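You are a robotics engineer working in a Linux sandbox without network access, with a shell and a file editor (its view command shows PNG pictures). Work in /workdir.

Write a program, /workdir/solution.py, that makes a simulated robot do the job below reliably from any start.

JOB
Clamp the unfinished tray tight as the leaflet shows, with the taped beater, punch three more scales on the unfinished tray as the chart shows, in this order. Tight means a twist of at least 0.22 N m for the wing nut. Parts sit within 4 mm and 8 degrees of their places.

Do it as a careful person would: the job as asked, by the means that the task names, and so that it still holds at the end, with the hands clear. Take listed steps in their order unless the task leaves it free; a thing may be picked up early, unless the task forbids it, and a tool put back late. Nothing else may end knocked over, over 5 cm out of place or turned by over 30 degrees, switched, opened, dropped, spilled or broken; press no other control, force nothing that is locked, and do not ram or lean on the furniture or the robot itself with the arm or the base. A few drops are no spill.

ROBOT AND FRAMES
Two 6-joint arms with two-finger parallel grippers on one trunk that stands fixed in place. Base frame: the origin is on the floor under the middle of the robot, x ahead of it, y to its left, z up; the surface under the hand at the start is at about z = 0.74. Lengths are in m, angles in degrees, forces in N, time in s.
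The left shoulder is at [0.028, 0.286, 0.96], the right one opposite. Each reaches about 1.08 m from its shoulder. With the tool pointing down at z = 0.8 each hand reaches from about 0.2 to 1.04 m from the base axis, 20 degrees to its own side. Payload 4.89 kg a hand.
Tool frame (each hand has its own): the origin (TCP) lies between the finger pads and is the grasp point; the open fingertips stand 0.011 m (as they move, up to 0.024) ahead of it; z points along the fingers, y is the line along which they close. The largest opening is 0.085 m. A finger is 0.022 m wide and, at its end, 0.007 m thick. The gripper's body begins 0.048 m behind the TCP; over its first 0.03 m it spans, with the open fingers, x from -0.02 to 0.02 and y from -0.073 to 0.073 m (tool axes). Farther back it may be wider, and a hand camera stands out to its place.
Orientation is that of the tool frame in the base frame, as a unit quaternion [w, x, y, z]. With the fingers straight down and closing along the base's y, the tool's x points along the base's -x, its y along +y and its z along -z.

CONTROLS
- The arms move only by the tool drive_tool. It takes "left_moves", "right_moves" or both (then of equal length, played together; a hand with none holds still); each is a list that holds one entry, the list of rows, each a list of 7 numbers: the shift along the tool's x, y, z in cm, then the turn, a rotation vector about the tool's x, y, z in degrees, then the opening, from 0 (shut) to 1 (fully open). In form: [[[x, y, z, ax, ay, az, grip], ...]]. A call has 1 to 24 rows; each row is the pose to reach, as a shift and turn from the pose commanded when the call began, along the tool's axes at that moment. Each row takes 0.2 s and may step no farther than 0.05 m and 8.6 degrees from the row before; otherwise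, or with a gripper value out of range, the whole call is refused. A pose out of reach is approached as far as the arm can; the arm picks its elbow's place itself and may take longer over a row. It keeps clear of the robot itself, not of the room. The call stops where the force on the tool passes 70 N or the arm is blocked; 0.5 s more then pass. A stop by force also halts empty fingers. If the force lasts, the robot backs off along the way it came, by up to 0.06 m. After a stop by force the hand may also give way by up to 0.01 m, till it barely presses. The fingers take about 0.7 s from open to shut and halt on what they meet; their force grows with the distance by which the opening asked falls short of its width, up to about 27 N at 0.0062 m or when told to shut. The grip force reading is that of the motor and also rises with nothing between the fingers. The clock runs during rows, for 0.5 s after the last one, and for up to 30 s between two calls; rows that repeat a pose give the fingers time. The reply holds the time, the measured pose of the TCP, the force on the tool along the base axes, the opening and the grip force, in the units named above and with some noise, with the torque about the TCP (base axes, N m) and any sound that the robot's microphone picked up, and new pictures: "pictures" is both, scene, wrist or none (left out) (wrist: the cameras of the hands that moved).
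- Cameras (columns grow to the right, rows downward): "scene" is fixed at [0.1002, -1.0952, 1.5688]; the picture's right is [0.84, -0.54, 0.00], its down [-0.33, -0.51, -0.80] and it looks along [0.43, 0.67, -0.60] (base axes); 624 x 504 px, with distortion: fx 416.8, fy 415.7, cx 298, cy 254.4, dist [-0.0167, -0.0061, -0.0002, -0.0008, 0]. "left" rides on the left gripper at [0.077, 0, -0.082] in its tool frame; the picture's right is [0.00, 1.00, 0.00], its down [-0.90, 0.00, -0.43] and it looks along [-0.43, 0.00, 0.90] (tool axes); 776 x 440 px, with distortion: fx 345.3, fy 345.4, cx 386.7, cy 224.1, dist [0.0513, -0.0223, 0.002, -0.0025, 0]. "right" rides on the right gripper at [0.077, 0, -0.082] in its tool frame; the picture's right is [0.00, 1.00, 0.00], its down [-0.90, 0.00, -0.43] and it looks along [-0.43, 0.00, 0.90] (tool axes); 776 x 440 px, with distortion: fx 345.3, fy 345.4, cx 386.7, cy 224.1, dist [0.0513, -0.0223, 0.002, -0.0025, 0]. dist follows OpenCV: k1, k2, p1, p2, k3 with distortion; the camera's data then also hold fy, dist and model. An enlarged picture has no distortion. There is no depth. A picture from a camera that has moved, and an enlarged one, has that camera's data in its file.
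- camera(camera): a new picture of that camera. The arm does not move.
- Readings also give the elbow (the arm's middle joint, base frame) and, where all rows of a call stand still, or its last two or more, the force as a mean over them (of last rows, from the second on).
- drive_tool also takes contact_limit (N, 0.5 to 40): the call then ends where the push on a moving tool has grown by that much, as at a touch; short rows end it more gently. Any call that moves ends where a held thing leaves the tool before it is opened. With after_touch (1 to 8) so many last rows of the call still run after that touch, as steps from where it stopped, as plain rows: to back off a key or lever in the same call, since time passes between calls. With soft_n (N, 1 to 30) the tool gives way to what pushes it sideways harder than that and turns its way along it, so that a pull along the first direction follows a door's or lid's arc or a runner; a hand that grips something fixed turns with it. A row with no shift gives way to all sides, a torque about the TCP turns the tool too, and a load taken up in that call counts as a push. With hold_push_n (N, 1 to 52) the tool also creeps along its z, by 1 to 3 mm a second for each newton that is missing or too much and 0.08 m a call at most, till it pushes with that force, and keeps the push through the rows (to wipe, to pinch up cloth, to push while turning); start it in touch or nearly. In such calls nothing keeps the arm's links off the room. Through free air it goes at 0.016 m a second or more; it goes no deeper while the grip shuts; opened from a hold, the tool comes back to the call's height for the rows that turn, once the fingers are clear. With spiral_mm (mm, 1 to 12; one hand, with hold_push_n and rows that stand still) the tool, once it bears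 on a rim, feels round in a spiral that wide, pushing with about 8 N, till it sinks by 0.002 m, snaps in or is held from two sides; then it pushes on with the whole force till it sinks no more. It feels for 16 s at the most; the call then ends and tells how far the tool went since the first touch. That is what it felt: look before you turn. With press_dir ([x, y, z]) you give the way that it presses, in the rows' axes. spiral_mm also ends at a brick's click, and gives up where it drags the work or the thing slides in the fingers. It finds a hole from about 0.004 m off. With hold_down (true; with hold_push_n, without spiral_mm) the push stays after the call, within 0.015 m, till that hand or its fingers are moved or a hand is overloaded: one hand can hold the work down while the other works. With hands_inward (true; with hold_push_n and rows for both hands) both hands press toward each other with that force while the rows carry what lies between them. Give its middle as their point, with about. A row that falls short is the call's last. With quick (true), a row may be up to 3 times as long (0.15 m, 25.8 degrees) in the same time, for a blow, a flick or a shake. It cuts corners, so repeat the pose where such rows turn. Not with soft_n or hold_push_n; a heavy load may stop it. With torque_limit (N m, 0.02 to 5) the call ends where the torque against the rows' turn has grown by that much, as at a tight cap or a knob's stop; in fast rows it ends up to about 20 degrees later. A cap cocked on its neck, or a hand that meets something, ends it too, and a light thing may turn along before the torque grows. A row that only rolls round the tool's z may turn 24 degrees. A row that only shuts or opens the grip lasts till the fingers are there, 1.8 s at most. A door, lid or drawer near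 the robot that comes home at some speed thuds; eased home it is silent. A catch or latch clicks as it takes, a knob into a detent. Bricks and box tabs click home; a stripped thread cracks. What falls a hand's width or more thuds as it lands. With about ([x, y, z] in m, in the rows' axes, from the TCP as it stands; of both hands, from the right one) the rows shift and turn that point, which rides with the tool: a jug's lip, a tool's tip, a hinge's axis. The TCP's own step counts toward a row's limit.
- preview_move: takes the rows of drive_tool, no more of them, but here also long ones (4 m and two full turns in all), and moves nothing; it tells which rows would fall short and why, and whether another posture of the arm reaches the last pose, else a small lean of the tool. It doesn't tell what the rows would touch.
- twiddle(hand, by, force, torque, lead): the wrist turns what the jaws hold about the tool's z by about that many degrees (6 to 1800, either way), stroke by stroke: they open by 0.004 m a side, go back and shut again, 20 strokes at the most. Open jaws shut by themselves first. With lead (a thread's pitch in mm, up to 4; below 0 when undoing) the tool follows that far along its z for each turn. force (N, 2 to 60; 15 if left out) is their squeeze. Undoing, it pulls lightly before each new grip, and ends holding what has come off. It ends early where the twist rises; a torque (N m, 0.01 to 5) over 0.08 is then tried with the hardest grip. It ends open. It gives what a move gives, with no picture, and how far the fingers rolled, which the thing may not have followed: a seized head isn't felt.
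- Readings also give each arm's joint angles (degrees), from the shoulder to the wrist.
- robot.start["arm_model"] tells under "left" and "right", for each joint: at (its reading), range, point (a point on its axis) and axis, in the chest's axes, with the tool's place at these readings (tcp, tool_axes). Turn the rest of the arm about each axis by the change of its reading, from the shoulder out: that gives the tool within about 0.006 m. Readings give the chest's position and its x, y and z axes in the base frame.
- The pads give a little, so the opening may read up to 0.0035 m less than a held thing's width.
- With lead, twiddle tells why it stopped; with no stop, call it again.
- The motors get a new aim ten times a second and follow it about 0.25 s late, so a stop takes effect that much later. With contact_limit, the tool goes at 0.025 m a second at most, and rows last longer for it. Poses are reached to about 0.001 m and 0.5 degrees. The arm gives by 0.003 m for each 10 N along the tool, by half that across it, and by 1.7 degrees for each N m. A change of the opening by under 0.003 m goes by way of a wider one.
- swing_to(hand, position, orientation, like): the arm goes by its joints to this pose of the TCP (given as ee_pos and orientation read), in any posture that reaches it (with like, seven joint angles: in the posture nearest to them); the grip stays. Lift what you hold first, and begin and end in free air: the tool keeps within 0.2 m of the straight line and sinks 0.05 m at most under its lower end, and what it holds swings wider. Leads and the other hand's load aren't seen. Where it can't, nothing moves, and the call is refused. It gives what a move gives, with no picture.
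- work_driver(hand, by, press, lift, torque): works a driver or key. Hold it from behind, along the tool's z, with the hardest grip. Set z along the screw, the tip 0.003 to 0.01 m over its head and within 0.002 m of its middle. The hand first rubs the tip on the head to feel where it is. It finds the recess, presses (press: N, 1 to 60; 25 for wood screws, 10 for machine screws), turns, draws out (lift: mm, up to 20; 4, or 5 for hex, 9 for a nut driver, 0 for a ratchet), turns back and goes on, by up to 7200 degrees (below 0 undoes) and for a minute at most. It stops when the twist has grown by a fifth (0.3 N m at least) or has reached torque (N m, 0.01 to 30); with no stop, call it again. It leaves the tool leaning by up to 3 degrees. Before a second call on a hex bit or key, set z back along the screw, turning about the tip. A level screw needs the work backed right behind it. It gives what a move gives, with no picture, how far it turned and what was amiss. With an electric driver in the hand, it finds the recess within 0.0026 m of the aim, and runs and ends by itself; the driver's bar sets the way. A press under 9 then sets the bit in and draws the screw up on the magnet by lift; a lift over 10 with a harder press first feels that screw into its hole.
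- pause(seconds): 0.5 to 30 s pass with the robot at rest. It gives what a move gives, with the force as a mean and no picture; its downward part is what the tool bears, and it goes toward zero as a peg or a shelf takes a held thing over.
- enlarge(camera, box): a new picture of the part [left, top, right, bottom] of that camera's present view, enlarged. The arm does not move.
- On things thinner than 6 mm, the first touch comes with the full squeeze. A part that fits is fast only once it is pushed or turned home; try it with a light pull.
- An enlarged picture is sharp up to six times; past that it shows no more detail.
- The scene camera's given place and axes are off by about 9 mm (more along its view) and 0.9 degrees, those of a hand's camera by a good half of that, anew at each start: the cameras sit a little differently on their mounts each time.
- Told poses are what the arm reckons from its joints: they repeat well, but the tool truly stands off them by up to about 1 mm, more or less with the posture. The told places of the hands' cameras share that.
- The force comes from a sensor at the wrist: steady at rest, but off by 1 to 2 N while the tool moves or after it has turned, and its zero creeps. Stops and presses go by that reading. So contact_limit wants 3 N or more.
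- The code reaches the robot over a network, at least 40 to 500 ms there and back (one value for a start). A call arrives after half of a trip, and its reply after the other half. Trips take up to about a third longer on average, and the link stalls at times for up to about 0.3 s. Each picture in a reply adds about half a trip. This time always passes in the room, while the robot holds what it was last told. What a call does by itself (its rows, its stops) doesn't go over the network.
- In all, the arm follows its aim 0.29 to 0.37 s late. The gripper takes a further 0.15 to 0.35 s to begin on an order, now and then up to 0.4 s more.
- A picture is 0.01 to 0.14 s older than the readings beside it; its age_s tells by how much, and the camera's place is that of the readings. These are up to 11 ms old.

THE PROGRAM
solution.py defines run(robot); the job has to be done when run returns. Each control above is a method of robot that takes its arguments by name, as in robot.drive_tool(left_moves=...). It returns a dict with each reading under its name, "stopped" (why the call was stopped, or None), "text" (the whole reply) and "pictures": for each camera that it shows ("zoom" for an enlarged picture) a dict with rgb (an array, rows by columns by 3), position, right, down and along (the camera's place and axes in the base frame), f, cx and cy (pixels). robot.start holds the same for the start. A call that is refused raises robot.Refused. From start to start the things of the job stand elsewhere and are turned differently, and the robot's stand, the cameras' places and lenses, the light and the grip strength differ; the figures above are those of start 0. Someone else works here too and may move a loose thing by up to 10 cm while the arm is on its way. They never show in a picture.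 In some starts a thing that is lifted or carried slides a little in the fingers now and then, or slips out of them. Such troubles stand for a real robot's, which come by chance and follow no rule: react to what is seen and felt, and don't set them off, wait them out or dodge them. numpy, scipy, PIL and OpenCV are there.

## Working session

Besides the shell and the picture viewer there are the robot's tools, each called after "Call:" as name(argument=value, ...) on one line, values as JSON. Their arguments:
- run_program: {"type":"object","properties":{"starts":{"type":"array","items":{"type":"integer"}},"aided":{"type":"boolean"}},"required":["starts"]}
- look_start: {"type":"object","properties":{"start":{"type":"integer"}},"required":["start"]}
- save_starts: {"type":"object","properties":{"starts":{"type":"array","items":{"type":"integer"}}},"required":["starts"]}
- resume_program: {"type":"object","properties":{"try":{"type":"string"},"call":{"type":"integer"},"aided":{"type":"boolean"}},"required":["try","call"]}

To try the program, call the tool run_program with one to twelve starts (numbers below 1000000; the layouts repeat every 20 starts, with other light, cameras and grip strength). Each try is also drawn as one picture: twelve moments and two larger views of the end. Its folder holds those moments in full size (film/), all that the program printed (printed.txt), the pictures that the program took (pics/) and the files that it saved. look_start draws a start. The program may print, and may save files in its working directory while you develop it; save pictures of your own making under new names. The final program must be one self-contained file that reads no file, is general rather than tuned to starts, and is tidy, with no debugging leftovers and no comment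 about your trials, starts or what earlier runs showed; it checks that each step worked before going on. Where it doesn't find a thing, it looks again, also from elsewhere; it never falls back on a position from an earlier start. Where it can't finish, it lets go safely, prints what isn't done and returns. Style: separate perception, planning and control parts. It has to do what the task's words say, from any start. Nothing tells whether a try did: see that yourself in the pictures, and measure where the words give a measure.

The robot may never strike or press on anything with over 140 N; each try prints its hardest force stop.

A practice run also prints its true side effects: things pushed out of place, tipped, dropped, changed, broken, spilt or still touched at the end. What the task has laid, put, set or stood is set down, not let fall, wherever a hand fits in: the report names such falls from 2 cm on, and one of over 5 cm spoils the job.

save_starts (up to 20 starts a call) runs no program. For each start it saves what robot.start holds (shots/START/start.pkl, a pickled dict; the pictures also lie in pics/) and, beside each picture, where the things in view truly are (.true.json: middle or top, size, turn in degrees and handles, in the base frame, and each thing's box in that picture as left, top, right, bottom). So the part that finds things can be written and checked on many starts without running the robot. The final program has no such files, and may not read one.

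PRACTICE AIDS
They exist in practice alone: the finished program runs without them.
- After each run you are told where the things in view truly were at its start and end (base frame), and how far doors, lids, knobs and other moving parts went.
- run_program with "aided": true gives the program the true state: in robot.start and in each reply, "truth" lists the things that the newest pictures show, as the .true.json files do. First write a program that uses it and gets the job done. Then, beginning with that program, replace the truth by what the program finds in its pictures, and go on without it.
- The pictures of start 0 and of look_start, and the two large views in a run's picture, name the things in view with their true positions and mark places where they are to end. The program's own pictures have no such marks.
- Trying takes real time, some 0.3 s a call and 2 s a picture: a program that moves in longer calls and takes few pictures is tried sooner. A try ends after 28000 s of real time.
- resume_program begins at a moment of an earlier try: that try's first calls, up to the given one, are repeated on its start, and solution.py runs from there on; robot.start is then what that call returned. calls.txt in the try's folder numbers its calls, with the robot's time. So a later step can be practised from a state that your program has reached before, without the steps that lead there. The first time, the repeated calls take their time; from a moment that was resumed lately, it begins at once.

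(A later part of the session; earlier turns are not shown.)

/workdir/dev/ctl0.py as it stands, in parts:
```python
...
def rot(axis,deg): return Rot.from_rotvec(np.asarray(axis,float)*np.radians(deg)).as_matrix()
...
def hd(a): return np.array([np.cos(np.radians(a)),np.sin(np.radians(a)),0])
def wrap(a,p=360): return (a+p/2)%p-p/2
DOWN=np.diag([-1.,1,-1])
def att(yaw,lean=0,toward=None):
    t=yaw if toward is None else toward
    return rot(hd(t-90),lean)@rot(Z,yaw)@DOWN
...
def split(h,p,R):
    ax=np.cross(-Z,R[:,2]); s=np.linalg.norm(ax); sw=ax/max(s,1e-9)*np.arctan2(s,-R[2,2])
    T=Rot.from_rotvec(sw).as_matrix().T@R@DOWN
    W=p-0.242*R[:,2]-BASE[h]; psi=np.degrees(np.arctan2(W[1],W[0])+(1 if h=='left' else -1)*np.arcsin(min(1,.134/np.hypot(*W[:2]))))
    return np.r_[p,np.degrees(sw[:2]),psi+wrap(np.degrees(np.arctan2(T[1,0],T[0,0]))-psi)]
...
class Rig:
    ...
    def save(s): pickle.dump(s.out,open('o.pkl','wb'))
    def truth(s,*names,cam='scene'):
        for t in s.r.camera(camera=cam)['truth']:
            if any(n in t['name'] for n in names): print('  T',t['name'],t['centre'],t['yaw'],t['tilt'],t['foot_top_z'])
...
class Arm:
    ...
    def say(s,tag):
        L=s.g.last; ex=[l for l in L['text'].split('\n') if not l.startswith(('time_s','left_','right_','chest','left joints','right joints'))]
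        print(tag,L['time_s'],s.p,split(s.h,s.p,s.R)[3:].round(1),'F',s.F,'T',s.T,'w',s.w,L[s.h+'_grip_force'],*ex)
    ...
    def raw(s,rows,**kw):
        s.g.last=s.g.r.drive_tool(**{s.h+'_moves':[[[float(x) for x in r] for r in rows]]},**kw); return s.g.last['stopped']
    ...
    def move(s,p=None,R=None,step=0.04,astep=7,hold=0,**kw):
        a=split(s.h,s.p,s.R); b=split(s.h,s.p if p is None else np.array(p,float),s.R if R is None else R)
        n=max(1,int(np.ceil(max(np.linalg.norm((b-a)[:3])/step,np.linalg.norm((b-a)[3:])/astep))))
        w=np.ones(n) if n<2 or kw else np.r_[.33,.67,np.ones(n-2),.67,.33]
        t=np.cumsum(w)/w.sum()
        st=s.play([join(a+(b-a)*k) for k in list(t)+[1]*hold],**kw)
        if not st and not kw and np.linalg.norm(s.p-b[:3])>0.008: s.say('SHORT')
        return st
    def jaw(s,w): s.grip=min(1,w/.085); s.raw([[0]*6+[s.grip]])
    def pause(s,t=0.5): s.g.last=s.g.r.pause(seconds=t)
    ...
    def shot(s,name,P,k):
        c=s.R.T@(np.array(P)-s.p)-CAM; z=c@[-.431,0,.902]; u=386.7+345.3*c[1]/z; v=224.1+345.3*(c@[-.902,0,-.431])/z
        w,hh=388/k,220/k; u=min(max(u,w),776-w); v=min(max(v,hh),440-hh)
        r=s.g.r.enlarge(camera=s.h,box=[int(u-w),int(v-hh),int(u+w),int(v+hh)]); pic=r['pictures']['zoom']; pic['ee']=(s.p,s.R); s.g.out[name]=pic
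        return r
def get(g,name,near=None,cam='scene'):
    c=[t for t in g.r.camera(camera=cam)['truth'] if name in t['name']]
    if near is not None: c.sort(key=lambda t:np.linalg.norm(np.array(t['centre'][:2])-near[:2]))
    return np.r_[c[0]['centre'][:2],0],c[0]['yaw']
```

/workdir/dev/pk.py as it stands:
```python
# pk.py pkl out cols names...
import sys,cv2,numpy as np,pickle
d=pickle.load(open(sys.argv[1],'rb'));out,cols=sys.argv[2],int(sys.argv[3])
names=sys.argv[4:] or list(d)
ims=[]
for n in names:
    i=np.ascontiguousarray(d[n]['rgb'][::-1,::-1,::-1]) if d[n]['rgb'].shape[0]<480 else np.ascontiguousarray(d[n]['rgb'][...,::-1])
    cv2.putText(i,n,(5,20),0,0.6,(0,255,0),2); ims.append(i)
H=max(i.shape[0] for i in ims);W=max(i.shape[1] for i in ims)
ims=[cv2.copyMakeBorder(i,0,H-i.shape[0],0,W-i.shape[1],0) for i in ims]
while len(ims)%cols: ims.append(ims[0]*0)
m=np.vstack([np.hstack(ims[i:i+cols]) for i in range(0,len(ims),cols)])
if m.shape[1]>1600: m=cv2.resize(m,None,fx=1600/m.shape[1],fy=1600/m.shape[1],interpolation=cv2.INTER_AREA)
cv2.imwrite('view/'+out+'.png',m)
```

```bash
cd /workdir; D=$(ls -d runs/* | tail -1); python3 dev/pk.py $D/o.pkl a 3 nut nuton t1 tw0 tw1 tw3; grep -v '0.294, 0.052' $D/printed.txt | head -12 | cut -c1-330
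```

```text
nut 106.4 [ 0.4547 -0.404   0.7679] [ 0.1  0.1 57.1] F [-0.3 -0.2  0.6] T [ 0.07 -0.04  0.01] w 0.0581 0.1
nut 108.8 [ 0.4547 -0.4041  0.7681] [ 0.1 -0.1 57.1] F [-0.5 -0.3  0.2] T [ 0.04 -0.07  0.  ] w 0.0452 27.6
  T wing nut [0.455, -0.31, 0.885] 180.0 1 [0.871, 0.898]
down 119.2 [ 0.4551 -0.3088  0.8735] [ 0.2 -0.3 89.7] F [ 0.1  0.3 -0.1] T [-0.03  0.14  0.02] w 0.0452 27.6 stopped in row 16 (right hand): the force on the tool changed by as much as was asked; the commanded pose now lies on the row's line, as far along as the tool got
  T wing nut [0.455, -0.309, 0.858] 180.0 0 [0.845, 0.871]
push 121.2 [ 0.4552 -0.3088  0.8734] [ 0.2 -0.2 89.7] F [-3.9  1.2  5.7] T [0.01 0.11 0.02] w 0.0452 27.6
turn 124.5 [ 0.4548 -0.3096  0.8728] [ -0.2  -0.2 -89.8] F [-5.3 -4.2  3.8] T [ 0.18 -0.28  0.13] w 0.0452 27.5
  T wing nut [0.455, -0.309, 0.858] 0.0 0 [0.845, 0.871]
tw 179.6 [ 0.455  -0.3088  0.8713] [ -0.6  -0.3 -90.1] F [-2.5 -2.2  0.3] T [ 0.28 -0.42  0.11] w 0.0673 0.0 fingers rolled: 720.0 strokes: 5
  T wing nut [0.455, -0.309, 0.855] 0.0 0 [0.842, 0.868]
tw 248.9 [ 0.4553 -0.3092  0.8706] [  -0.4   -0.2 -149.3] F [-2.5 -2.1  0.7] T [ 0.28 -0.4   0.11] w 0.0673 0.1 fingers rolled: 960.0 strokes: 6
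  T wing nut [0.455, -0.309, 0.852] 121.0 0 [0.839, 0.865]
```

View /workdir/view/a.png

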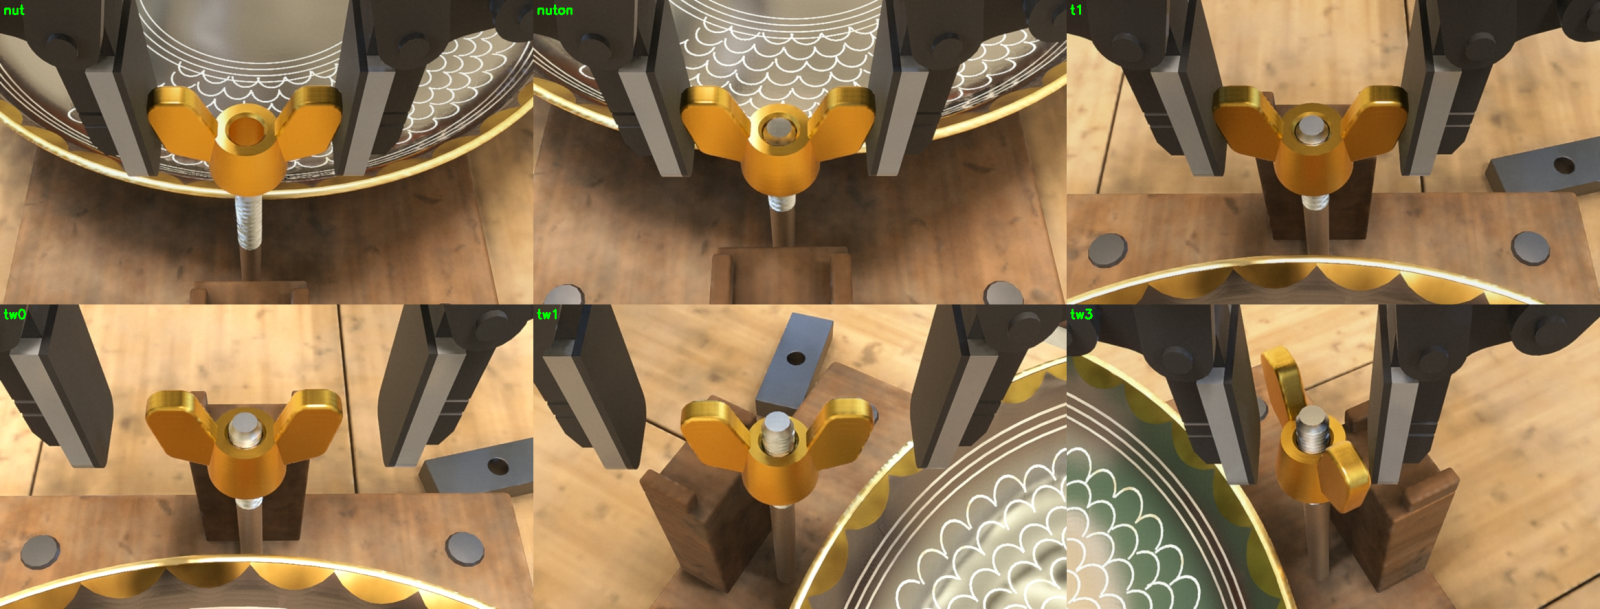

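```bash
cd /workdir; cat dev/ctl0.py > solution.py; cat >> solution.py <<'E'
def run(robot):
    g=Rig(robot); L=Arm(g,'left'); A=Arm(g,'right')
    B=np.array([.4555,-.13,0]); st=B-Y*.179
    for i in range(8):
        print(g.last['time_s'],[(t['centre'],t['yaw'],t['tilt']) for t in robot.camera(camera='right')['truth'] if 'strap' in t['name'] or 'tray' in t['name']])
        A.pause(0.5 if i<5 else 4)
    n=np.array([.454,-.404,0])
    for k in(.25,.5,.75,1):
        A.move(st+(n-st)*k+Z*.925,att(-90+147*k)); A.say('m')
        print(g.last['time_s'],[(t['centre'],t['yaw'],t['tilt']) for t in robot.camera(camera='right')['truth'] if 'strap' in t['name'] or 'tray' in t['name']])
E
```

```text
(no output)
```

Call:
resume_program(try="009_start8", call=58, aided=true)

```text
start 8: the program ran to its end; ended at 126 s after 24 calls; force stops 0; side effects: none; picture: runs/011_start8/film.png
truly, at the start (base frame, m): ring pad middle [0.694, -0.155, 0.747], turned -172.0 degrees; unfinished tray middle [0.729, -0.612, 0.761], turned -92.0 degrees; clamp strap middle [0.304, -0.046, 0.746], turned -41.0 degrees; clamp strap middle [0.349, -0.402, 0.746], turned -36.0 degrees; wing nut middle [0.294, 0.052, 0.753], turned 45.0 degrees; wing nut middle [0.454, -0.404, 0.753], turned 147.0 degrees; taped beater middle [0.524, 0.15, 0.755], turned -8.0 degrees; orange punch middle [0.639, 0.03, 0.796], turned 0.0 degrees; clamping leaflet middle [0.914, -0.184, 0.873], turned -90.0 degrees
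truly, at the end (base frame, m): unfinished tray middle [0.459, -0.13, 0.805], turned -92.0 degrees; clamp strap middle [0.304, -0.046, 0.746], turned -41.0 degrees; clamp strap middle [0.339, -0.373, 0.746], turned 14.0 degrees; wing nut middle [0.294, 0.052, 0.753], turned 45.0 degrees; wing nut middle [0.454, -0.404, 0.753], turned 147.0 degrees; taped beater middle [0.524, 0.15, 0.755], turned -8.0 degrees
92.5 [([0.459, -0.13, 0.805], -92.0, 0), ([0.304, -0.046, 0.746], -41.0, 0), ([0.339, -0.373, 0.746], 14.0, 0)]
94.0 [([0.459, -0.13, 0.805], -92.0, 0), ([0.304, -0.046, 0.746], -41.0, 0), ([0.339, -0.373, 0.746], 14.0, 0)]
95.5 [([0.459, -0.13, 0.805], -92.0, 0), ([0.304, -0.046, 0.746], -41.0, 0), ([0.339, -0.373, 0.746], 14.0, 0)]
97.0 [([0.459, -0.13, 0.805], -92.0, 0), ([0.304, -0.046, 0.746], -41.0, 0), ([0.339, -0.373, 0.746], 14.0, 0)]
98.5 [([0.459, -0.13, 0.805], -92.0, 0), ([0.304, -0.046, 0.746], -41.0, 0), ([0.339, -0.373, 0.746], 14.0, 0)]
99.9 [([0.459, -0.13, 0.805], -92.0, 0), ([0.304, -0.046, 0.746], -41.0, 0), ([0.339, -0.373, 0.746], 14.0, 0)]
104.9 [([0.459, -0.13, 0.805], -92.0, 0), ([0.304, -0.046, 0.746], -41.0, 0), ([0.339, -0.373, 0.746], 14.0, 0)]
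109.9 [([0.459, -0.13, 0.805], -92.0, 0), ([0.304, -0.046, 0.746], -41.0, 0), ([0.339, -0.373, 0.746], 14.0, 0)]
m 116.9 [ 0.4553 -0.3326  0.9259] [  0.3   0.  -52.9] F [ 0.   0.5 -0.2] T [-0.08  0.01  0.01] w 0.0401 0.0
116.9 [([0.459, -0.13, 0.805], -92.0, 0), ([0.304, -0.046, 0.746], -41.0, 0), ([0.339, -0.373, 0.746], 14.0, 0)]
m 119.7 [ 0.454  -0.3566  0.9252] [  0.1  -0.2 -17.1] F [ 0.6  1.  -0.5] T [-0.15  0.11 -0.02] w 0.0401 0.2
119.7 [([0.459, -0.13, 0.805], -92.0, 0), ([0.304, -0.046, 0.746], -41.0, 0), ([0.339, -0.373, 0.746], 14.0, 0)]
m 122.5 [ 0.4553 -0.3805  0.925 ] [-0.5  0.1 20.5] F [ 1.4  1.3 -1.5] T [-0.16  0.22 -0.06] w 0.0401 0.0
122.5 [([0.459, -0.13, 0.805], -92.0, 0), ([0.304, -0.046, 0.746], -41.0, 0), ([0.339, -0.373, 0.746], 14.0, 0)]
m 125.2 [ 0.4534 -0.4038  0.9248] [ 0.1 -0.1 57. ] F [ 2.   1.8 -0.7] T [-0.26  0.33 -0.08] w 0.0401 0.1
125.2 [([0.459, -0.13, 0.805], -92.0, 0), ([0.304, -0.046, 0.746], -41.0, 0), ([0.339, -0.373, 0.746], 14.0, 0)]
```

```bash
cd /workdir; cat dev/ctl0.py > solution.py; cat >> solution.py <<'E'
def run(robot):
    g=Rig(robot); L=Arm(g,'left'); A=Arm(g,'right',0)
    A.say('now'); g.truth('strap',cam='right'); A.shot('a',A.p-Z*.02,2.2)
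    A.raw([[0]*7]*3,hold_push_n=6,spiral_mm=4); A.say('spiral'); g.truth('strap',cam='right'); A.shot('b',A.p-Z*.02,2.2)
    g.save()
E
```

```text
(no output)
```

Call:
resume_program(try="009_start8", call=55, aided=true)

```text
start 8: the program ran to its end; ended at 100 s after 5 calls; force stops 0; side effects: strap is still touched; picture: runs/012_start8/film.png
truly, at the start (base frame, m): ring pad middle [0.694, -0.155, 0.747], turned -172.0 degrees; unfinished tray middle [0.729, -0.612, 0.761], turned -92.0 degrees; clamp strap middle [0.304, -0.046, 0.746], turned -41.0 degrees; clamp strap middle [0.349, -0.402, 0.746], turned -36.0 degrees; wing nut middle [0.294, 0.052, 0.753], turned 45.0 degrees; wing nut middle [0.454, -0.404, 0.753], turned 147.0 degrees; taped beater middle [0.524, 0.15, 0.755], turned -8.0 degrees; orange punch middle [0.639, 0.03, 0.796], turned 0.0 degrees; clamping leaflet middle [0.914, -0.184, 0.873], turned -90.0 degrees
truly, at the end (base frame, m): ring pad middle [0.455, -0.131, 0.777], turned -172.0 degrees; unfinished tray middle [0.458, -0.13, 0.805], turned -92.0 degrees; clamp strap middle [0.304, -0.046, 0.746], turned -41.0 degrees; clamp strap middle [0.454, -0.308, 0.832], turned -90.0 degrees; wing nut middle [0.294, 0.052, 0.753], turned 45.0 degrees; wing nut middle [0.454, -0.404, 0.753], turned 147.0 degrees; taped beater middle [0.524, 0.15, 0.755], turned -8.0 degrees; orange punch middle [0.639, 0.03, 0.796], turned 0.0 degrees
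now 92.6 [ 0.4553 -0.3094  0.8497] [ -0.2  -0.  -90. ] F [-0.3 -0.8  0.4] T [ 0.14 -0.05  0.02] w 0.0241 27.5 stopped in row 17 (right hand): the force on the tool changed by as much as was asked; the commanded pose now lies on the row's line, as far along as the tool got
  T clamp strap [0.304, -0.046, 0.746] -41.0 0 [0.74, 0.752]
  T clamp strap [0.455, -0.31, 0.832] -90.0 0 [0.826, 0.838]
spiral 99.7 [ 0.454  -0.3078  0.8498] [  0.   -0.3 -90. ] F [ 1.6 -0.9  0.2] T [0.14 0.02 0.02] w 0.0241 27.5 the right tool went since the first touch: [-0.001, 0.0015, 0.0] stopped in row 3 (right hand): it sank and bears again, or is held from two sides; the commanded pose is now the measured one
  T clamp strap [0.304, -0.046, 0.746] -41.0 0 [0.74, 0.752]
  T clamp strap [0.454, -0.308, 0.832] -90.0 0 [0.826, 0.838]
```

```bash
cd /workdir
cat dev/ctl0.py > solution.py; cat >> solution.py <<'E'
def run(robot):
    g=Rig(robot); L=Arm(g,'left'); A=Arm(g,'right')
    B=np.array([.4553,-.13,0]); pad=np.array([.694,-.155,0])
    L.move([.4,.4,1.1],DOWN)
    s=np.array([.304,-.046,0]); s2=np.array([.35,-.52,0])
    A.grip=.5; A.move(s+Z*.92,att(-41)); A.move(s+Z*.766,hold=1); A.jaw(0); A.move(s+Z*.85); A.move(s2+Z*.85,DOWN); A.move(s2+Z*.7665,hold=1); A.jaw(.045); A.move(s2+Z*.93)
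    A.grip=.88; A.move(pad+[0,-.066,.93],DOWN); A.move(pad+[0,-.066,.7635],DOWN,hold=1); A.jaw(0)
    A.move(pad+[0,-.066,.85],DOWN); A.move(B+[0,-.066,.85],DOWN); A.move(B+[0,-.066,.794],DOWN,step=.01)
    A.jaw(.07); A.move(B+[0,-.066,.95])
    az=135; R=att(az+90+180,51,az+180); A.grip=.42
    for i in range(2):
        tr,yaw=get(g,'tray'); print(tr,yaw)
        gp=tr+hd(az)*.150+Z*.7745
        A.move(gp-R[:,2]*.06+Z*.1,R); A.move(gp-R[:,2]*.06,R)
    A.move(gp,R,step=.01,hold=1); A.jaw(0); g.truth('tray')
    A.move(gp+Z*.16,R,step=.02);g.truth('tray')
    R=rot(Z,2)@R; az+=2
    A.move(B+hd(az)*.152+Z*.935,R,step=.03); A.move(B+hd(az)*.152+Z*.84,R,step=.02,hold=1); c,_=get(g,'tray'); print(c)
    A.move(np.r_[(A.p+B-c)[:2],.8195],R,step=.005); A.jaw(.03); A.move(A.p-R[:,2]*.06);A.move(A.p+Z*.1); g.truth('tray')
    for s,yaw,side in((np.array([.349,-.402,0]),-36,-1),(s2,0,1)):
        st=B+Y*.179*side
        A.grip=.5; A.move(s+Z*.92,att(yaw)); A.move(s+Z*.766,hold=1); A.jaw(0); A.move(s+Z*.92)
        Rs=att(90*side)
        A.move(st+Z*.92,Rs); A.move(st+Z*.89,Rs,hold=1); c,_=get(g,'strap',st,'right'); A.move(A.p+st-c,hold=1)
        A.raw([[0]*7]*3,hold_push_n=6,spiral_mm=4); A.say('spiral')
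        A.move(np.r_[A.p[:2],.845],Rs,step=.003,contact_limit=5); A.say('down')
        A.jaw(.04); A.move(st+Z*.92)
    for A,n,yaw,side in((A,np.array([.454,-.404,0]),57,-1),(L,np.array([.294,.052,0]),-45,1)):
        st=B+Y*.179*side
        A.move(n+Z*.93,att(yaw)); A.jaw(.058); A.move(n+Z*.768,step=.02,hold=1); A.say('nut'); A.jaw(0); A.move(n+Z*.93)
        y0=0
        A.move(st+Z*.93,att(y0)); A.move(st+Z*.892,hold=1); c,_=get(g,'nut',st,A.h); A.move(A.p+st-c,hold=1)
        A.raw([[0]*7]*3,hold_push_n=6,spiral_mm=4); A.say('spiral')
        A.raw([[0,0,0,0,0,15*(i+1),0] for i in range(7)],hold_push_n=5); A.say('turn')
        for k in range(11):
            A.raw([[0,0,0,0,0,0,.68]]+[[0,0,0,0,0,-22.5*(i+1),.68] for i in range(8)]+[[0,0,0,0,0,-180,.68],[0,0,0,0,0,-180,0]])
            A.raw([[0,0,.0625*(i+1)/8,0,0,22.5*(i+1),0] for i in range(8)],torque_limit=.3)
            if k in(0,5,10) or g.last['stopped']: A.say(f's{k}')
        A.raw([[0,0,0,0,0,0,.68]]+[[0,0,0,0,0,-22.5*(i+1),.68] for i in range(8)]+[[0,0,0,0,0,-180,.68],[0,0,0,0,0,-180,0]])
        g.truth('nut',cam=A.h)
        A.raw([[0,0,0,0,0,10*(i+1),0] for i in range(4)]); t0=A.T[2]; o=[]
        for k in range(40):
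            A.raw([[0,0,0,0,0,3,0]]*3); o.append((round(split(A.h,A.p,A.R)[5].item(),1),A.T[2].item(),A.w))
            if A.T[2]-t0>.45: break
        print(o); A.pause(2); A.say('hold'); A.jaw(.06); A.pause(); A.say('open'); g.truth('nut','strap','tray',cam=A.h)
        A.move(A.p+Z*.1); A.move([.4,.45*side-.1,1.1],DOWN)
    g.save()
E
```

```text
(no output)
```

Call:
run_program(starts=[8], aided=true)

```text
start 8: the program ran to its end; ended at 550 s after 224 calls; force stops 0; side effects: none; picture: runs/013_start8/film.png
truly, at the start (base frame, m): ring pad middle [0.694, -0.155, 0.747], turned -172.0 degrees; unfinished tray middle [0.729, -0.612, 0.761], turned -92.0 degrees; clamp strap middle [0.304, -0.046, 0.746], turned -41.0 degrees; clamp strap middle [0.349, -0.402, 0.746], turned -36.0 degrees; wing nut middle [0.294, 0.052, 0.753], turned 45.0 degrees; wing nut middle [0.454, -0.404, 0.753], turned 147.0 degrees; taped beater middle [0.524, 0.15, 0.755], turned -8.0 degrees; orange punch middle [0.639, 0.03, 0.796], turned 0.0 degrees; clamping leaflet middle [0.914, -0.184, 0.873], turned -90.0 degrees
truly, at the end (base frame, m): unfinished tray middle [0.455, -0.131, 0.805], turned -89.0 degrees; clamp strap middle [0.454, 0.049, 0.832], turned 86.0 degrees; clamp strap middle [0.455, -0.31, 0.832], turned -90.0 degrees; wing nut middle [0.455, 0.049, 0.851], turned 90.0 degrees; wing nut middle [0.455, -0.309, 0.851], turned 6.0 degrees; taped beater middle [0.524, 0.15, 0.755], turned -8.0 degrees
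far: 1 stopped in row 3 (left hand): it sank and bears again, or is held from two sides; the commanded pose is now the measured one
turn 379.8 [0.4546 0.0476 0.8697] [  -0.1   -0.1 -104.8] F [-7.  -2.8  6.7] T [-0.1   0.24  0.06] w 0.0452 27.2 hardest press of base, trunk or arm so far: 83 N stops so far: 1
s0 387.6 [0.455  0.0486 0.8672] [  -0.3   -0.1 -104.2] F [-4.  -1.8  2.6] T [-0.19  0.53  0.07] w 0.0452 27.4 hardest press of base, trunk or arm so far: 83 N stops so far: 1
s5 428.1 [0.4549 0.0488 0.8645] [  -0.3    0.  -104.5] F [-4.5 -2.5  1.9] T [-0.11  0.47  0.07] w 0.0452 27.6 hardest press of base, trunk or arm so far: 83 N stops so far: 1
s10 468.6 [0.4551 0.049  0.861 ] [  -0.    -0.2 -104.4] F [-2.1  0.8  2.8] T [-0.2   0.57  0.16] w 0.0452 27.7 hardest press of base, trunk or arm so far: 83 N stops so far: 1
  T wing nut [0.455, 0.049, 0.851] 167.0 0 [0.838, 0.864]
  T wing nut [0.455, -0.309, 0.851] 6.0 1 [0.837, 0.864]
[(32.6, 0.08, 0.0452), (29.8, 0.07, 0.0452), (26.6, 0.09, 0.0452), (23.7, 0.11, 0.0452), (20.7, 0.15, 0.0452), (17.7, 0.1, 0.0452), (14.8, 0.11, 0.0452), (11.7, 0.11, 0.0452), (8.9, 0.11, 0.0452), (5.5, 0.12, 0.0452), (2.6, 0.14, 0.0452), (-0.3, 0.21, 0.0452), (-2.7, 0.37, 0.0452), (-6.0, 0.35, 0.0456), (-9.3, 0.23, 0.0456), (-12.4, 0.22, 0.0452), (-15.3, 0.17, 0.0452), (-18.3, 0.07, 0.0449), (-21.6, 0.02, 0.0439), (-24.6, -0.05, 0.0435), (-28.1, -0.13, 0.0425), (-31.0, 0.06, 0.0207), (-33.7, 0.11, 0.0207), (-36.7, 0.11, 0.0207), (-39.8, 0.11, 0.0207), (-42.6, 0.1, 0.0207), (-45.5, 0.13, 0.0207), (-48.8, 0.12, 0.0207), (-51.8, 0.12, 0.0207), (-54.7, 0.12, 0.0207), (-57.8, 0.16, 0.0207), (-60.7, 0.13, 0.0207), (-63.6, 0.11, 0.0207), (-66.9, 0.1, 0.0207), (-69.9, 0.12, 0.0207), (-72.9, 0.14, 0.0204), (-75.8, 0.16, 0.0204), (-78.6, 0.17, 0.0207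), (-82.0, 0.17, 0.0207), (-84.7, 0.18, 0.0207)]
hold 540.5 [0.455  0.0471 0.8619] [ -0.2  -0.3 -84.7] F [-4.9 -1.3  2.4] T [-0.25  0.35  0.18] w 0.0207 28.3 hardest press of base, trunk or arm so far: 83 N stops so far: 1
open 543.8 [0.4549 0.0471 0.8619] [ -0.2  -0.3 -84.7] F [ 0.  -1.   1.8] T [-0.2   0.3   0.04] w 0.0595 0.0 hardest press of base, trunk or arm so far: 83 N stops so far: 1
  T unfinished tray [0.455, -0.131, 0.805] -89.0 0 [0.784, 0.826]
  T clamp strap [0.454, 0.049, 0.832] 86.0 0 [0.826, 0.838]
  T clamp strap [0.455, -0.31, 0.832] -90.0 1 [0.825, 0.838]
  T wing nut [0.455, 0.049, 0.851] 90.0 0 [0.838, 0.864]
  T wing nut [0.455, -0.309, 0.851] 6.0 1 [0.837, 0.864]
```

```bash
cd /workdir; D=$(ls -d runs/* | tail -1); head -28 $D/printed.txt | cut -c1-330; tail -1 $D/calls.txt
```

```text
[ 0.729 -0.612  0.   ] -92.0
[ 0.729 -0.612  0.   ] -92.0
STOP 54.1 [ 0.6088 -0.5012  0.7914] [-36.1 -36.6  45.3] F [-0.2 -0.8 -0.6] T [-0.01 -0.09  0.17] w 0.0354 0.0 the right forearm leant on something, up to 88 N hardest press of base, trunk or arm so far: 83 N stops so far: 1 stopped in row 10 (right hand): the arm was blocked (forearm on something outside); the commanded pose is 
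  T unfinished tray [0.732, -0.614, 0.763] -92.0 1 [0.738, 0.788]
  T unfinished tray [0.719, -0.595, 0.821] -98.0 35 [0.674, 0.968]
[ 0.476 -0.141  0.   ]
  T unfinished tray [0.457, -0.129, 0.805] -90.0 0 [0.784, 0.826]
spiral 113.5 [ 0.4552 -0.3093  0.8554] [  0.5  -0.2 -90.3] F [-4.2  7.7  6.1] T [ 0.21 -0.17  0.03] w 0.0241 27.5 the right tool went since the first touch: [-0.0007, -0.001, -0.0002] hardest press of base, trunk or arm so far: 83 N stops so far: 1
down 114.8 [ 0.4552 -0.3094  0.8554] [  0.6  -0.1 -90.3] F [-1.1  5.1  0.9] T [ 0.1  -0.01  0.01] w 0.0241 28.3 hardest press of base, trunk or arm so far: 83 N stops so far: 1 stopped in row 3 (right hand): the force on the tool changed by as much as was asked; the commanded pose now lies on the row's line, as far along as the 
spiral 156.5 [0.4542 0.0471 0.8515] [-0.5 -0.2 90.5] F [7.8 1.4 4.3] T [-0.32  0.44 -0.12] w 0.0241 27.8 the right tool went since the first touch: [-0.0019, -0.0002, -0.0004] hardest press of base, trunk or arm so far: 83 N stops so far: 1
down 157.8 [0.4542 0.0472 0.8515] [-0.5 -0.2 90.4] F [ 2.8 -1.2  1.3] T [-0.1   0.03 -0.02] w 0.0241 27.8 hardest press of base, trunk or arm so far: 83 N stops so far: 1 stopped in row 3 (right hand): the force on the tool changed by as much as was asked; the commanded pose now lies on the row's line, as far along as the tool g
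nut 169.6 [ 0.4545 -0.4039  0.7678] [ 0.1  0.1 56.7] F [-1.1 -0.7  0.8] T [ 0.09 -0.17  0.05] w 0.0575 0.0 hardest press of base, trunk or arm so far: 83 N stops so far: 1
spiral 187.7 [ 0.4561 -0.3094  0.8709] [-0.1 -0.3 -0. ] F [-1.4  0.3  1.4] T [ 0.1  -0.29  0.05] w 0.0452 28.1 the right tool went since the first touch: [0.0, 0.0, -0.0001] hardest press of base, trunk or arm so far: 83 N stops so far: 1 stopped in row 3 (right hand): it sank and bears again, or is held from two sides; the comm
turn 190.0 [ 0.4549 -0.31    0.8705] [   0.2   -0.  -105.2] F [-8.  -3.8  5.6] T [ 0.26 -0.36  0.17] w 0.0452 27.3 hardest press of base, trunk or arm so far: 83 N stops so far: 1
s0 198.4 [ 0.4551 -0.309   0.8686] [   0.   -0. -105.] F [-5.6 -0.7  0.9] T [ 0.42 -0.32  0.15] w 0.0452 27.4 hardest press of base, trunk or arm so far: 83 N stops so far: 1
s5 235.7 [ 0.4551 -0.3092  0.8657] [   0.1    0.1 -105. ] F [-6.  -1.1  1. ] T [ 0.3  -0.48  0.1 ] w 0.0452 27.8 hardest press of base, trunk or arm so far: 83 N stops so far: 1
s10 274.1 [ 0.4551 -0.3091  0.8627] [  -0.1    0.1 -104.8] F [-5.  -0.1  2. ] T [ 0.32 -0.23  0.13] w 0.0452 27.3 hardest press of base, trunk or arm so far: 83 N stops so far: 1
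  T wing nut [0.294, 0.052, 0.753] 45.0 0 [0.74, 0.766]
  T wing nut [0.455, -0.309, 0.851] 164.0 0 [0.838, 0.864]
[(32.0, 0.08, 0.0452), (29.0, 0.09, 0.0452), (26.1, 0.08, 0.0452), (23.1, 0.07, 0.0452), (20.0, 0.01, 0.0452), (17.1, 0.09, 0.0452), (14.0, 0.09, 0.0452), (11.0, 0.09, 0.0452), (7.9, 0.09, 0.0452), (5.0, 0.12, 0.0452), (1.9, 0.13, 0.0452), (-1.1, 0.13, 0.0452), (-4.0, 0.13, 0.0452), (-6.9, 0.13, 0.0452), (-9.8, 0.15, 0.0452), (-
hold 342.9 [ 0.4552 -0.3091  0.8619] [ -0.2  -0.  -84.7] F [-5.6 -0.7  1.1] T [ 0.33 -0.51  0.17] w 0.0452 27.7 hardest press of base, trunk or arm so far: 83 N stops so far: 1
open 345.6 [ 0.456  -0.3098  0.8627] [ -0.2  -0.  -85.2] F [-2.9 -2.1  1.4] T [ 0.26 -0.46  0.1 ] w 0.0598 0.0 hardest press of base, trunk or arm so far: 83 N stops so far: 1
  T unfinished tray [0.455, -0.129, 0.807] -89.0 2 [0.782, 0.833]
  T clamp strap [0.454, 0.049, 0.836] 91.0 8 [0.826, 0.847]
  T clamp strap [0.455, -0.31, 0.831] -90.0 4 [0.823, 0.839]
  T wing nut [0.294, 0.052, 0.753] 45.0 0 [0.74, 0.766]
  T wing nut [0.455, -0.309, 0.85] 5.0 0 [0.837, 0.863]
nut 360.0 [0.2945 0.0513 0.7682] [ -0.1   0.1 -45.2] F [-0.8 -1.1  0.7] T [ 0.06 -0.02  0.02] w 0.0585 0.1 hardest press of base, trunk or arm so far: 83 N stops so far: 1
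224 549.9 s drive_tool
```

```bash
cd /workdir
cat dev/ctl0.py > solution.py; cat >> solution.py <<'E'
def run(robot):
    g=Rig(robot); L=Arm(g,'left'); Rr=Arm(g,'right')
    B=np.array([.4553,-.13,0])
    for A,side,lim in((Rr,-1,.5),(L,1,.5),(Rr,-1,1.6)):
        st=B+Y*.179*side
        A.grip=.028/.085; A.move(st+Z*.93,DOWN); _,y=get(g,'nut',st,A.h); y=wrap(y-40,180)+40
        A.move(st+Z*.93,att(y)); A.move(st+Z*.867,step=.004,contact_limit=5); A.say('down')
        A.raw([[0,0,0,0,0,10*(i+1),A.grip] for i in range(2)]); A.pause(); t0=A.T[2]; o=[]
        for k in range(30):
            A.raw([[0,0,0,0,0,3,A.grip]]*3); o.append((round(split(A.h,A.p,A.R)[5].item(),1),round((A.T[2]-t0).item(),2),A.w,get(g,'nut',st,A.h)[1]))
            if 'sound' in g.last['text']: A.say('snd')
            if A.T[2]-t0>lim: break
        print(o); A.pause(2); A.say('hold'); A.shot(f'h{side}{lim}',A.p-Z*.02,2.2); A.raw([[0,0,0,0,0,-20,A.grip]]*3); A.say('back'); g.truth('nut','strap','tray',cam=A.h)
        A.move(A.p+Z*.1); A.move([.4,.45*side-.1,1.1],DOWN)
    g.save()
E
sed -i "s/'left joints','right joints'/'left joints','right joints','hardest press','stops so far'/" solution.py dev/ctl0.py
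```

```text
(no output)
```

Call:
resume_program(try="013_start8", call=224, aided=true)

```text
start 8: the program ran to its end; ended at 685 s after 116 calls; force stops 0; side effects: none; picture: runs/014_start8/film.png
truly, at the start (base frame, m): ring pad middle [0.694, -0.155, 0.747], turned -172.0 degrees; unfinished tray middle [0.729, -0.612, 0.761], turned -92.0 degrees; clamp strap middle [0.304, -0.046, 0.746], turned -41.0 degrees; clamp strap middle [0.349, -0.402, 0.746], turned -36.0 degrees; wing nut middle [0.294, 0.052, 0.753], turned 45.0 degrees; wing nut middle [0.454, -0.404, 0.753], turned 147.0 degrees; taped beater middle [0.524, 0.15, 0.755], turned -8.0 degrees; orange punch middle [0.639, 0.03, 0.796], turned 0.0 degrees; clamping leaflet middle [0.914, -0.184, 0.873], turned -90.0 degrees
truly, at the end (base frame, m): unfinished tray middle [0.455, -0.131, 0.805], turned -89.0 degrees; clamp strap middle [0.454, 0.049, 0.832], turned 86.0 degrees; clamp strap middle [0.455, -0.31, 0.831], turned -90.0 degrees; wing nut middle [0.455, 0.049, 0.851], turned 90.0 degrees; wing nut middle [0.455, -0.309, 0.85], turned -22.0 degrees; taped beater middle [0.524, 0.15, 0.755], turned -8.0 degrees
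826, 0.838]
  T clamp strap [0.455, -0.31, 0.832] -90.0 1 [0.825, 0.838]
  T wing nut [0.455, 0.049, 0.851] 90.0 0 [0.838, 0.864]
  T wing nut [0.455, -0.309, 0.851] 5.0 1 [0.837, 0.864]
down 599.6 [0.4556 0.0488 0.8672] [ 0.2  0.1 90. ] F [-0.4 -0.2  0. ] T [ 0.04 -0.05  0.  ] w 0.0275 0.0
[(67.2, 0.01, 0.0275, 90.0), (64.2, 0.0, 0.0275, 90.0), (61.3, -0.01, 0.0275, 90.0), (58.2, 0.0, 0.0275, 90.0), (55.0, -0.01, 0.0275, 90.0), (52.0, -0.01, 0.0275, 90.0), (49.3, -0.02, 0.0275, 90.0), (46.3, 0.12, 0.0289, 90.0), (44.0, 0.45, 0.0303, 90.0), (42.1, 0.98, 0.032, 90.0)]
hold 622.5 [0.4551 0.0486 0.867 ] [-0.4  0.2 41.9] F [-5.9 -2.   1. ] T [-0.24  0.1   0.98] w 0.0323 10.2
back 624.1 [0.4564 0.0492 0.8669] [-0.3 -0.  57.2] F [-0.6 -0.7  0.2] T [ 0.05 -0.04 -0.01] w 0.0275 0.0 stopped in row 3 (left hand): the held thing left the tool; the commanded pose is now the measured one
  T unfinished tray [0.455, -0.131, 0.805] -89.0 0 [0.784, 0.826]
  T clamp strap [0.454, 0.049, 0.832] 86.0 0 [0.826, 0.838]
  T clamp strap [0.455, -0.31, 0.832] -90.0 1 [0.825, 0.838]
  T wing nut [0.455, 0.049, 0.851] 90.0 0 [0.838, 0.864]
  T wing nut [0.455, -0.309, 0.851] 5.0 1 [0.837, 0.864]
down 637.7 [ 0.4554 -0.3088  0.8667] [ 0.  -0.   5.2] F [-0.1  0.1  0. ] T [-0.02  0.    0.01] w 0.0272 0.1
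[(-17.9, -0.01, 0.0272, 5.0), (-21.1, -0.02, 0.0272, 5.0), (-23.8, -0.01, 0.0272, 5.0), (-26.9, -0.01, 0.0272, 5.0), (-29.9, 0.0, 0.0272, 5.0), (-33.0, 0.0, 0.0272, 5.0), (-35.9, 0.0, 0.0272, 5.0), (-38.6, 0.15, 0.0286, 5.0), (-40.9, 0.46, 0.0299, 4.0), (-43.3, 0.92, 0.0316, 4.0), (-45.4, 1.19, 0.0326, 3.0), (-48.4, 1.31, 0.0333, 0.0), (-51.4, 1.37, 0.0333, -2.0), (-54.3, 1.39, 0.0337, -5.0), (-57.2, 1.43, 0.0337, -8.0), (-60.1, 1.41, 0.0343, -10.0), (-63.2, 1.49, 0.0354, -12.0), (-66.3, 1.28, 0.0357, -15.0), (-69.2, 1.56, 0.0357, -18.0), (-71.9, 1.71, 0.036, -20.0)]
hold 678.2 [ 0.4554 -0.3091  0.8661] [ -0.1   0.1 -72.8] F [-4.8 -1.4  4.1] T [-0.06 -0.14  1.39] w 0.0357 26.4
back 679.8 [ 0.4552 -0.309   0.8662] [  0.1  -0.1 -55.4] F [-1.2 -0.4  0. ] T [ 0.06 -0.2   0.04] w 0.0279 0.1 stopped in row 3 (right hand): the held thing left the tool; the commanded pose is now the measured one
  T unfinished tray [0.455, -0.131, 0.805] -89.0 0 [0.784, 0.826]
  T clamp strap [0.454, 0.049, 0.832] 86.0 0 [0.826, 0.838]
  T clamp strap [0.455, -0.31, 0.831] -90.0 1 [0.825, 0.838]
  T wing nut [0.455, 0.049, 0.851] 90.0 0 [0.838, 0.864]
  T wing nut [0.455, -0.309, 0.85] -22.0 1 [0.837, 0.864]
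```

```bash
cd /workdir; D=$(ls -d runs/* | tail -1); head -9 $D/printed.txt | cut -c1-1000; tail -1 $D/calls.txt; python3 dev/pk.py $D/o.pkl a 3
```

```text
down 558.2 [ 0.4547 -0.3084  0.8674] [ 0.2 -0.2  6.2] F [ 0.5 -0.1  0. ] T [0.02 0.05 0.04] w 0.0279 0.1
[(-16.6, 0.02, 0.0279, 6.0), (-19.8, 0.01, 0.0279, 6.0), (-23.0, 0.03, 0.0279, 6.0), (-25.7, 0.04, 0.0279, 6.0), (-29.0, 0.02, 0.0279, 6.0), (-31.8, 0.0, 0.0279, 6.0), (-34.8, 0.02, 0.0279, 6.0), (-37.8, 0.1, 0.0289, 6.0), (-40.2, 0.46, 0.0303, 6.0), (-42.6, 0.69, 0.032, 5.0)]
hold 581.7 [ 0.4554 -0.309   0.8674] [ -0.2  -0.2 -42.8] F [-1.4 -0.3  0.7] T [-0.07 -0.13  0.54] w 0.032 10.7
back 583.2 [ 0.4554 -0.309   0.8675] [  0.2  -0.2 -27. ] F [-0.5 -0.4  0.5] T [ 0.08 -0.1   0.04] w 0.0272 0.0 stopped in row 3 (right hand): the held thing left the tool; the commanded pose is now the measured one
  T unfinished tray [0.455, -0.131, 0.805] -89.0 0 [0.784, 0.826]
  T clamp strap [0.454, 0.049, 0.832] 86.0 0 [0.826, 0.838]
  T clamp strap [0.455, -0.31, 0.832] -90.0 1 [0.825, 0.838]
  T wing nut [0.455, 0.049, 0.851] 90.0 0 [0.838, 0.864]
  T wing nut [0.455, -0.309, 0.851] 5.0 1 [0.837, 0.864]
340 684.9 s drive_tool
```

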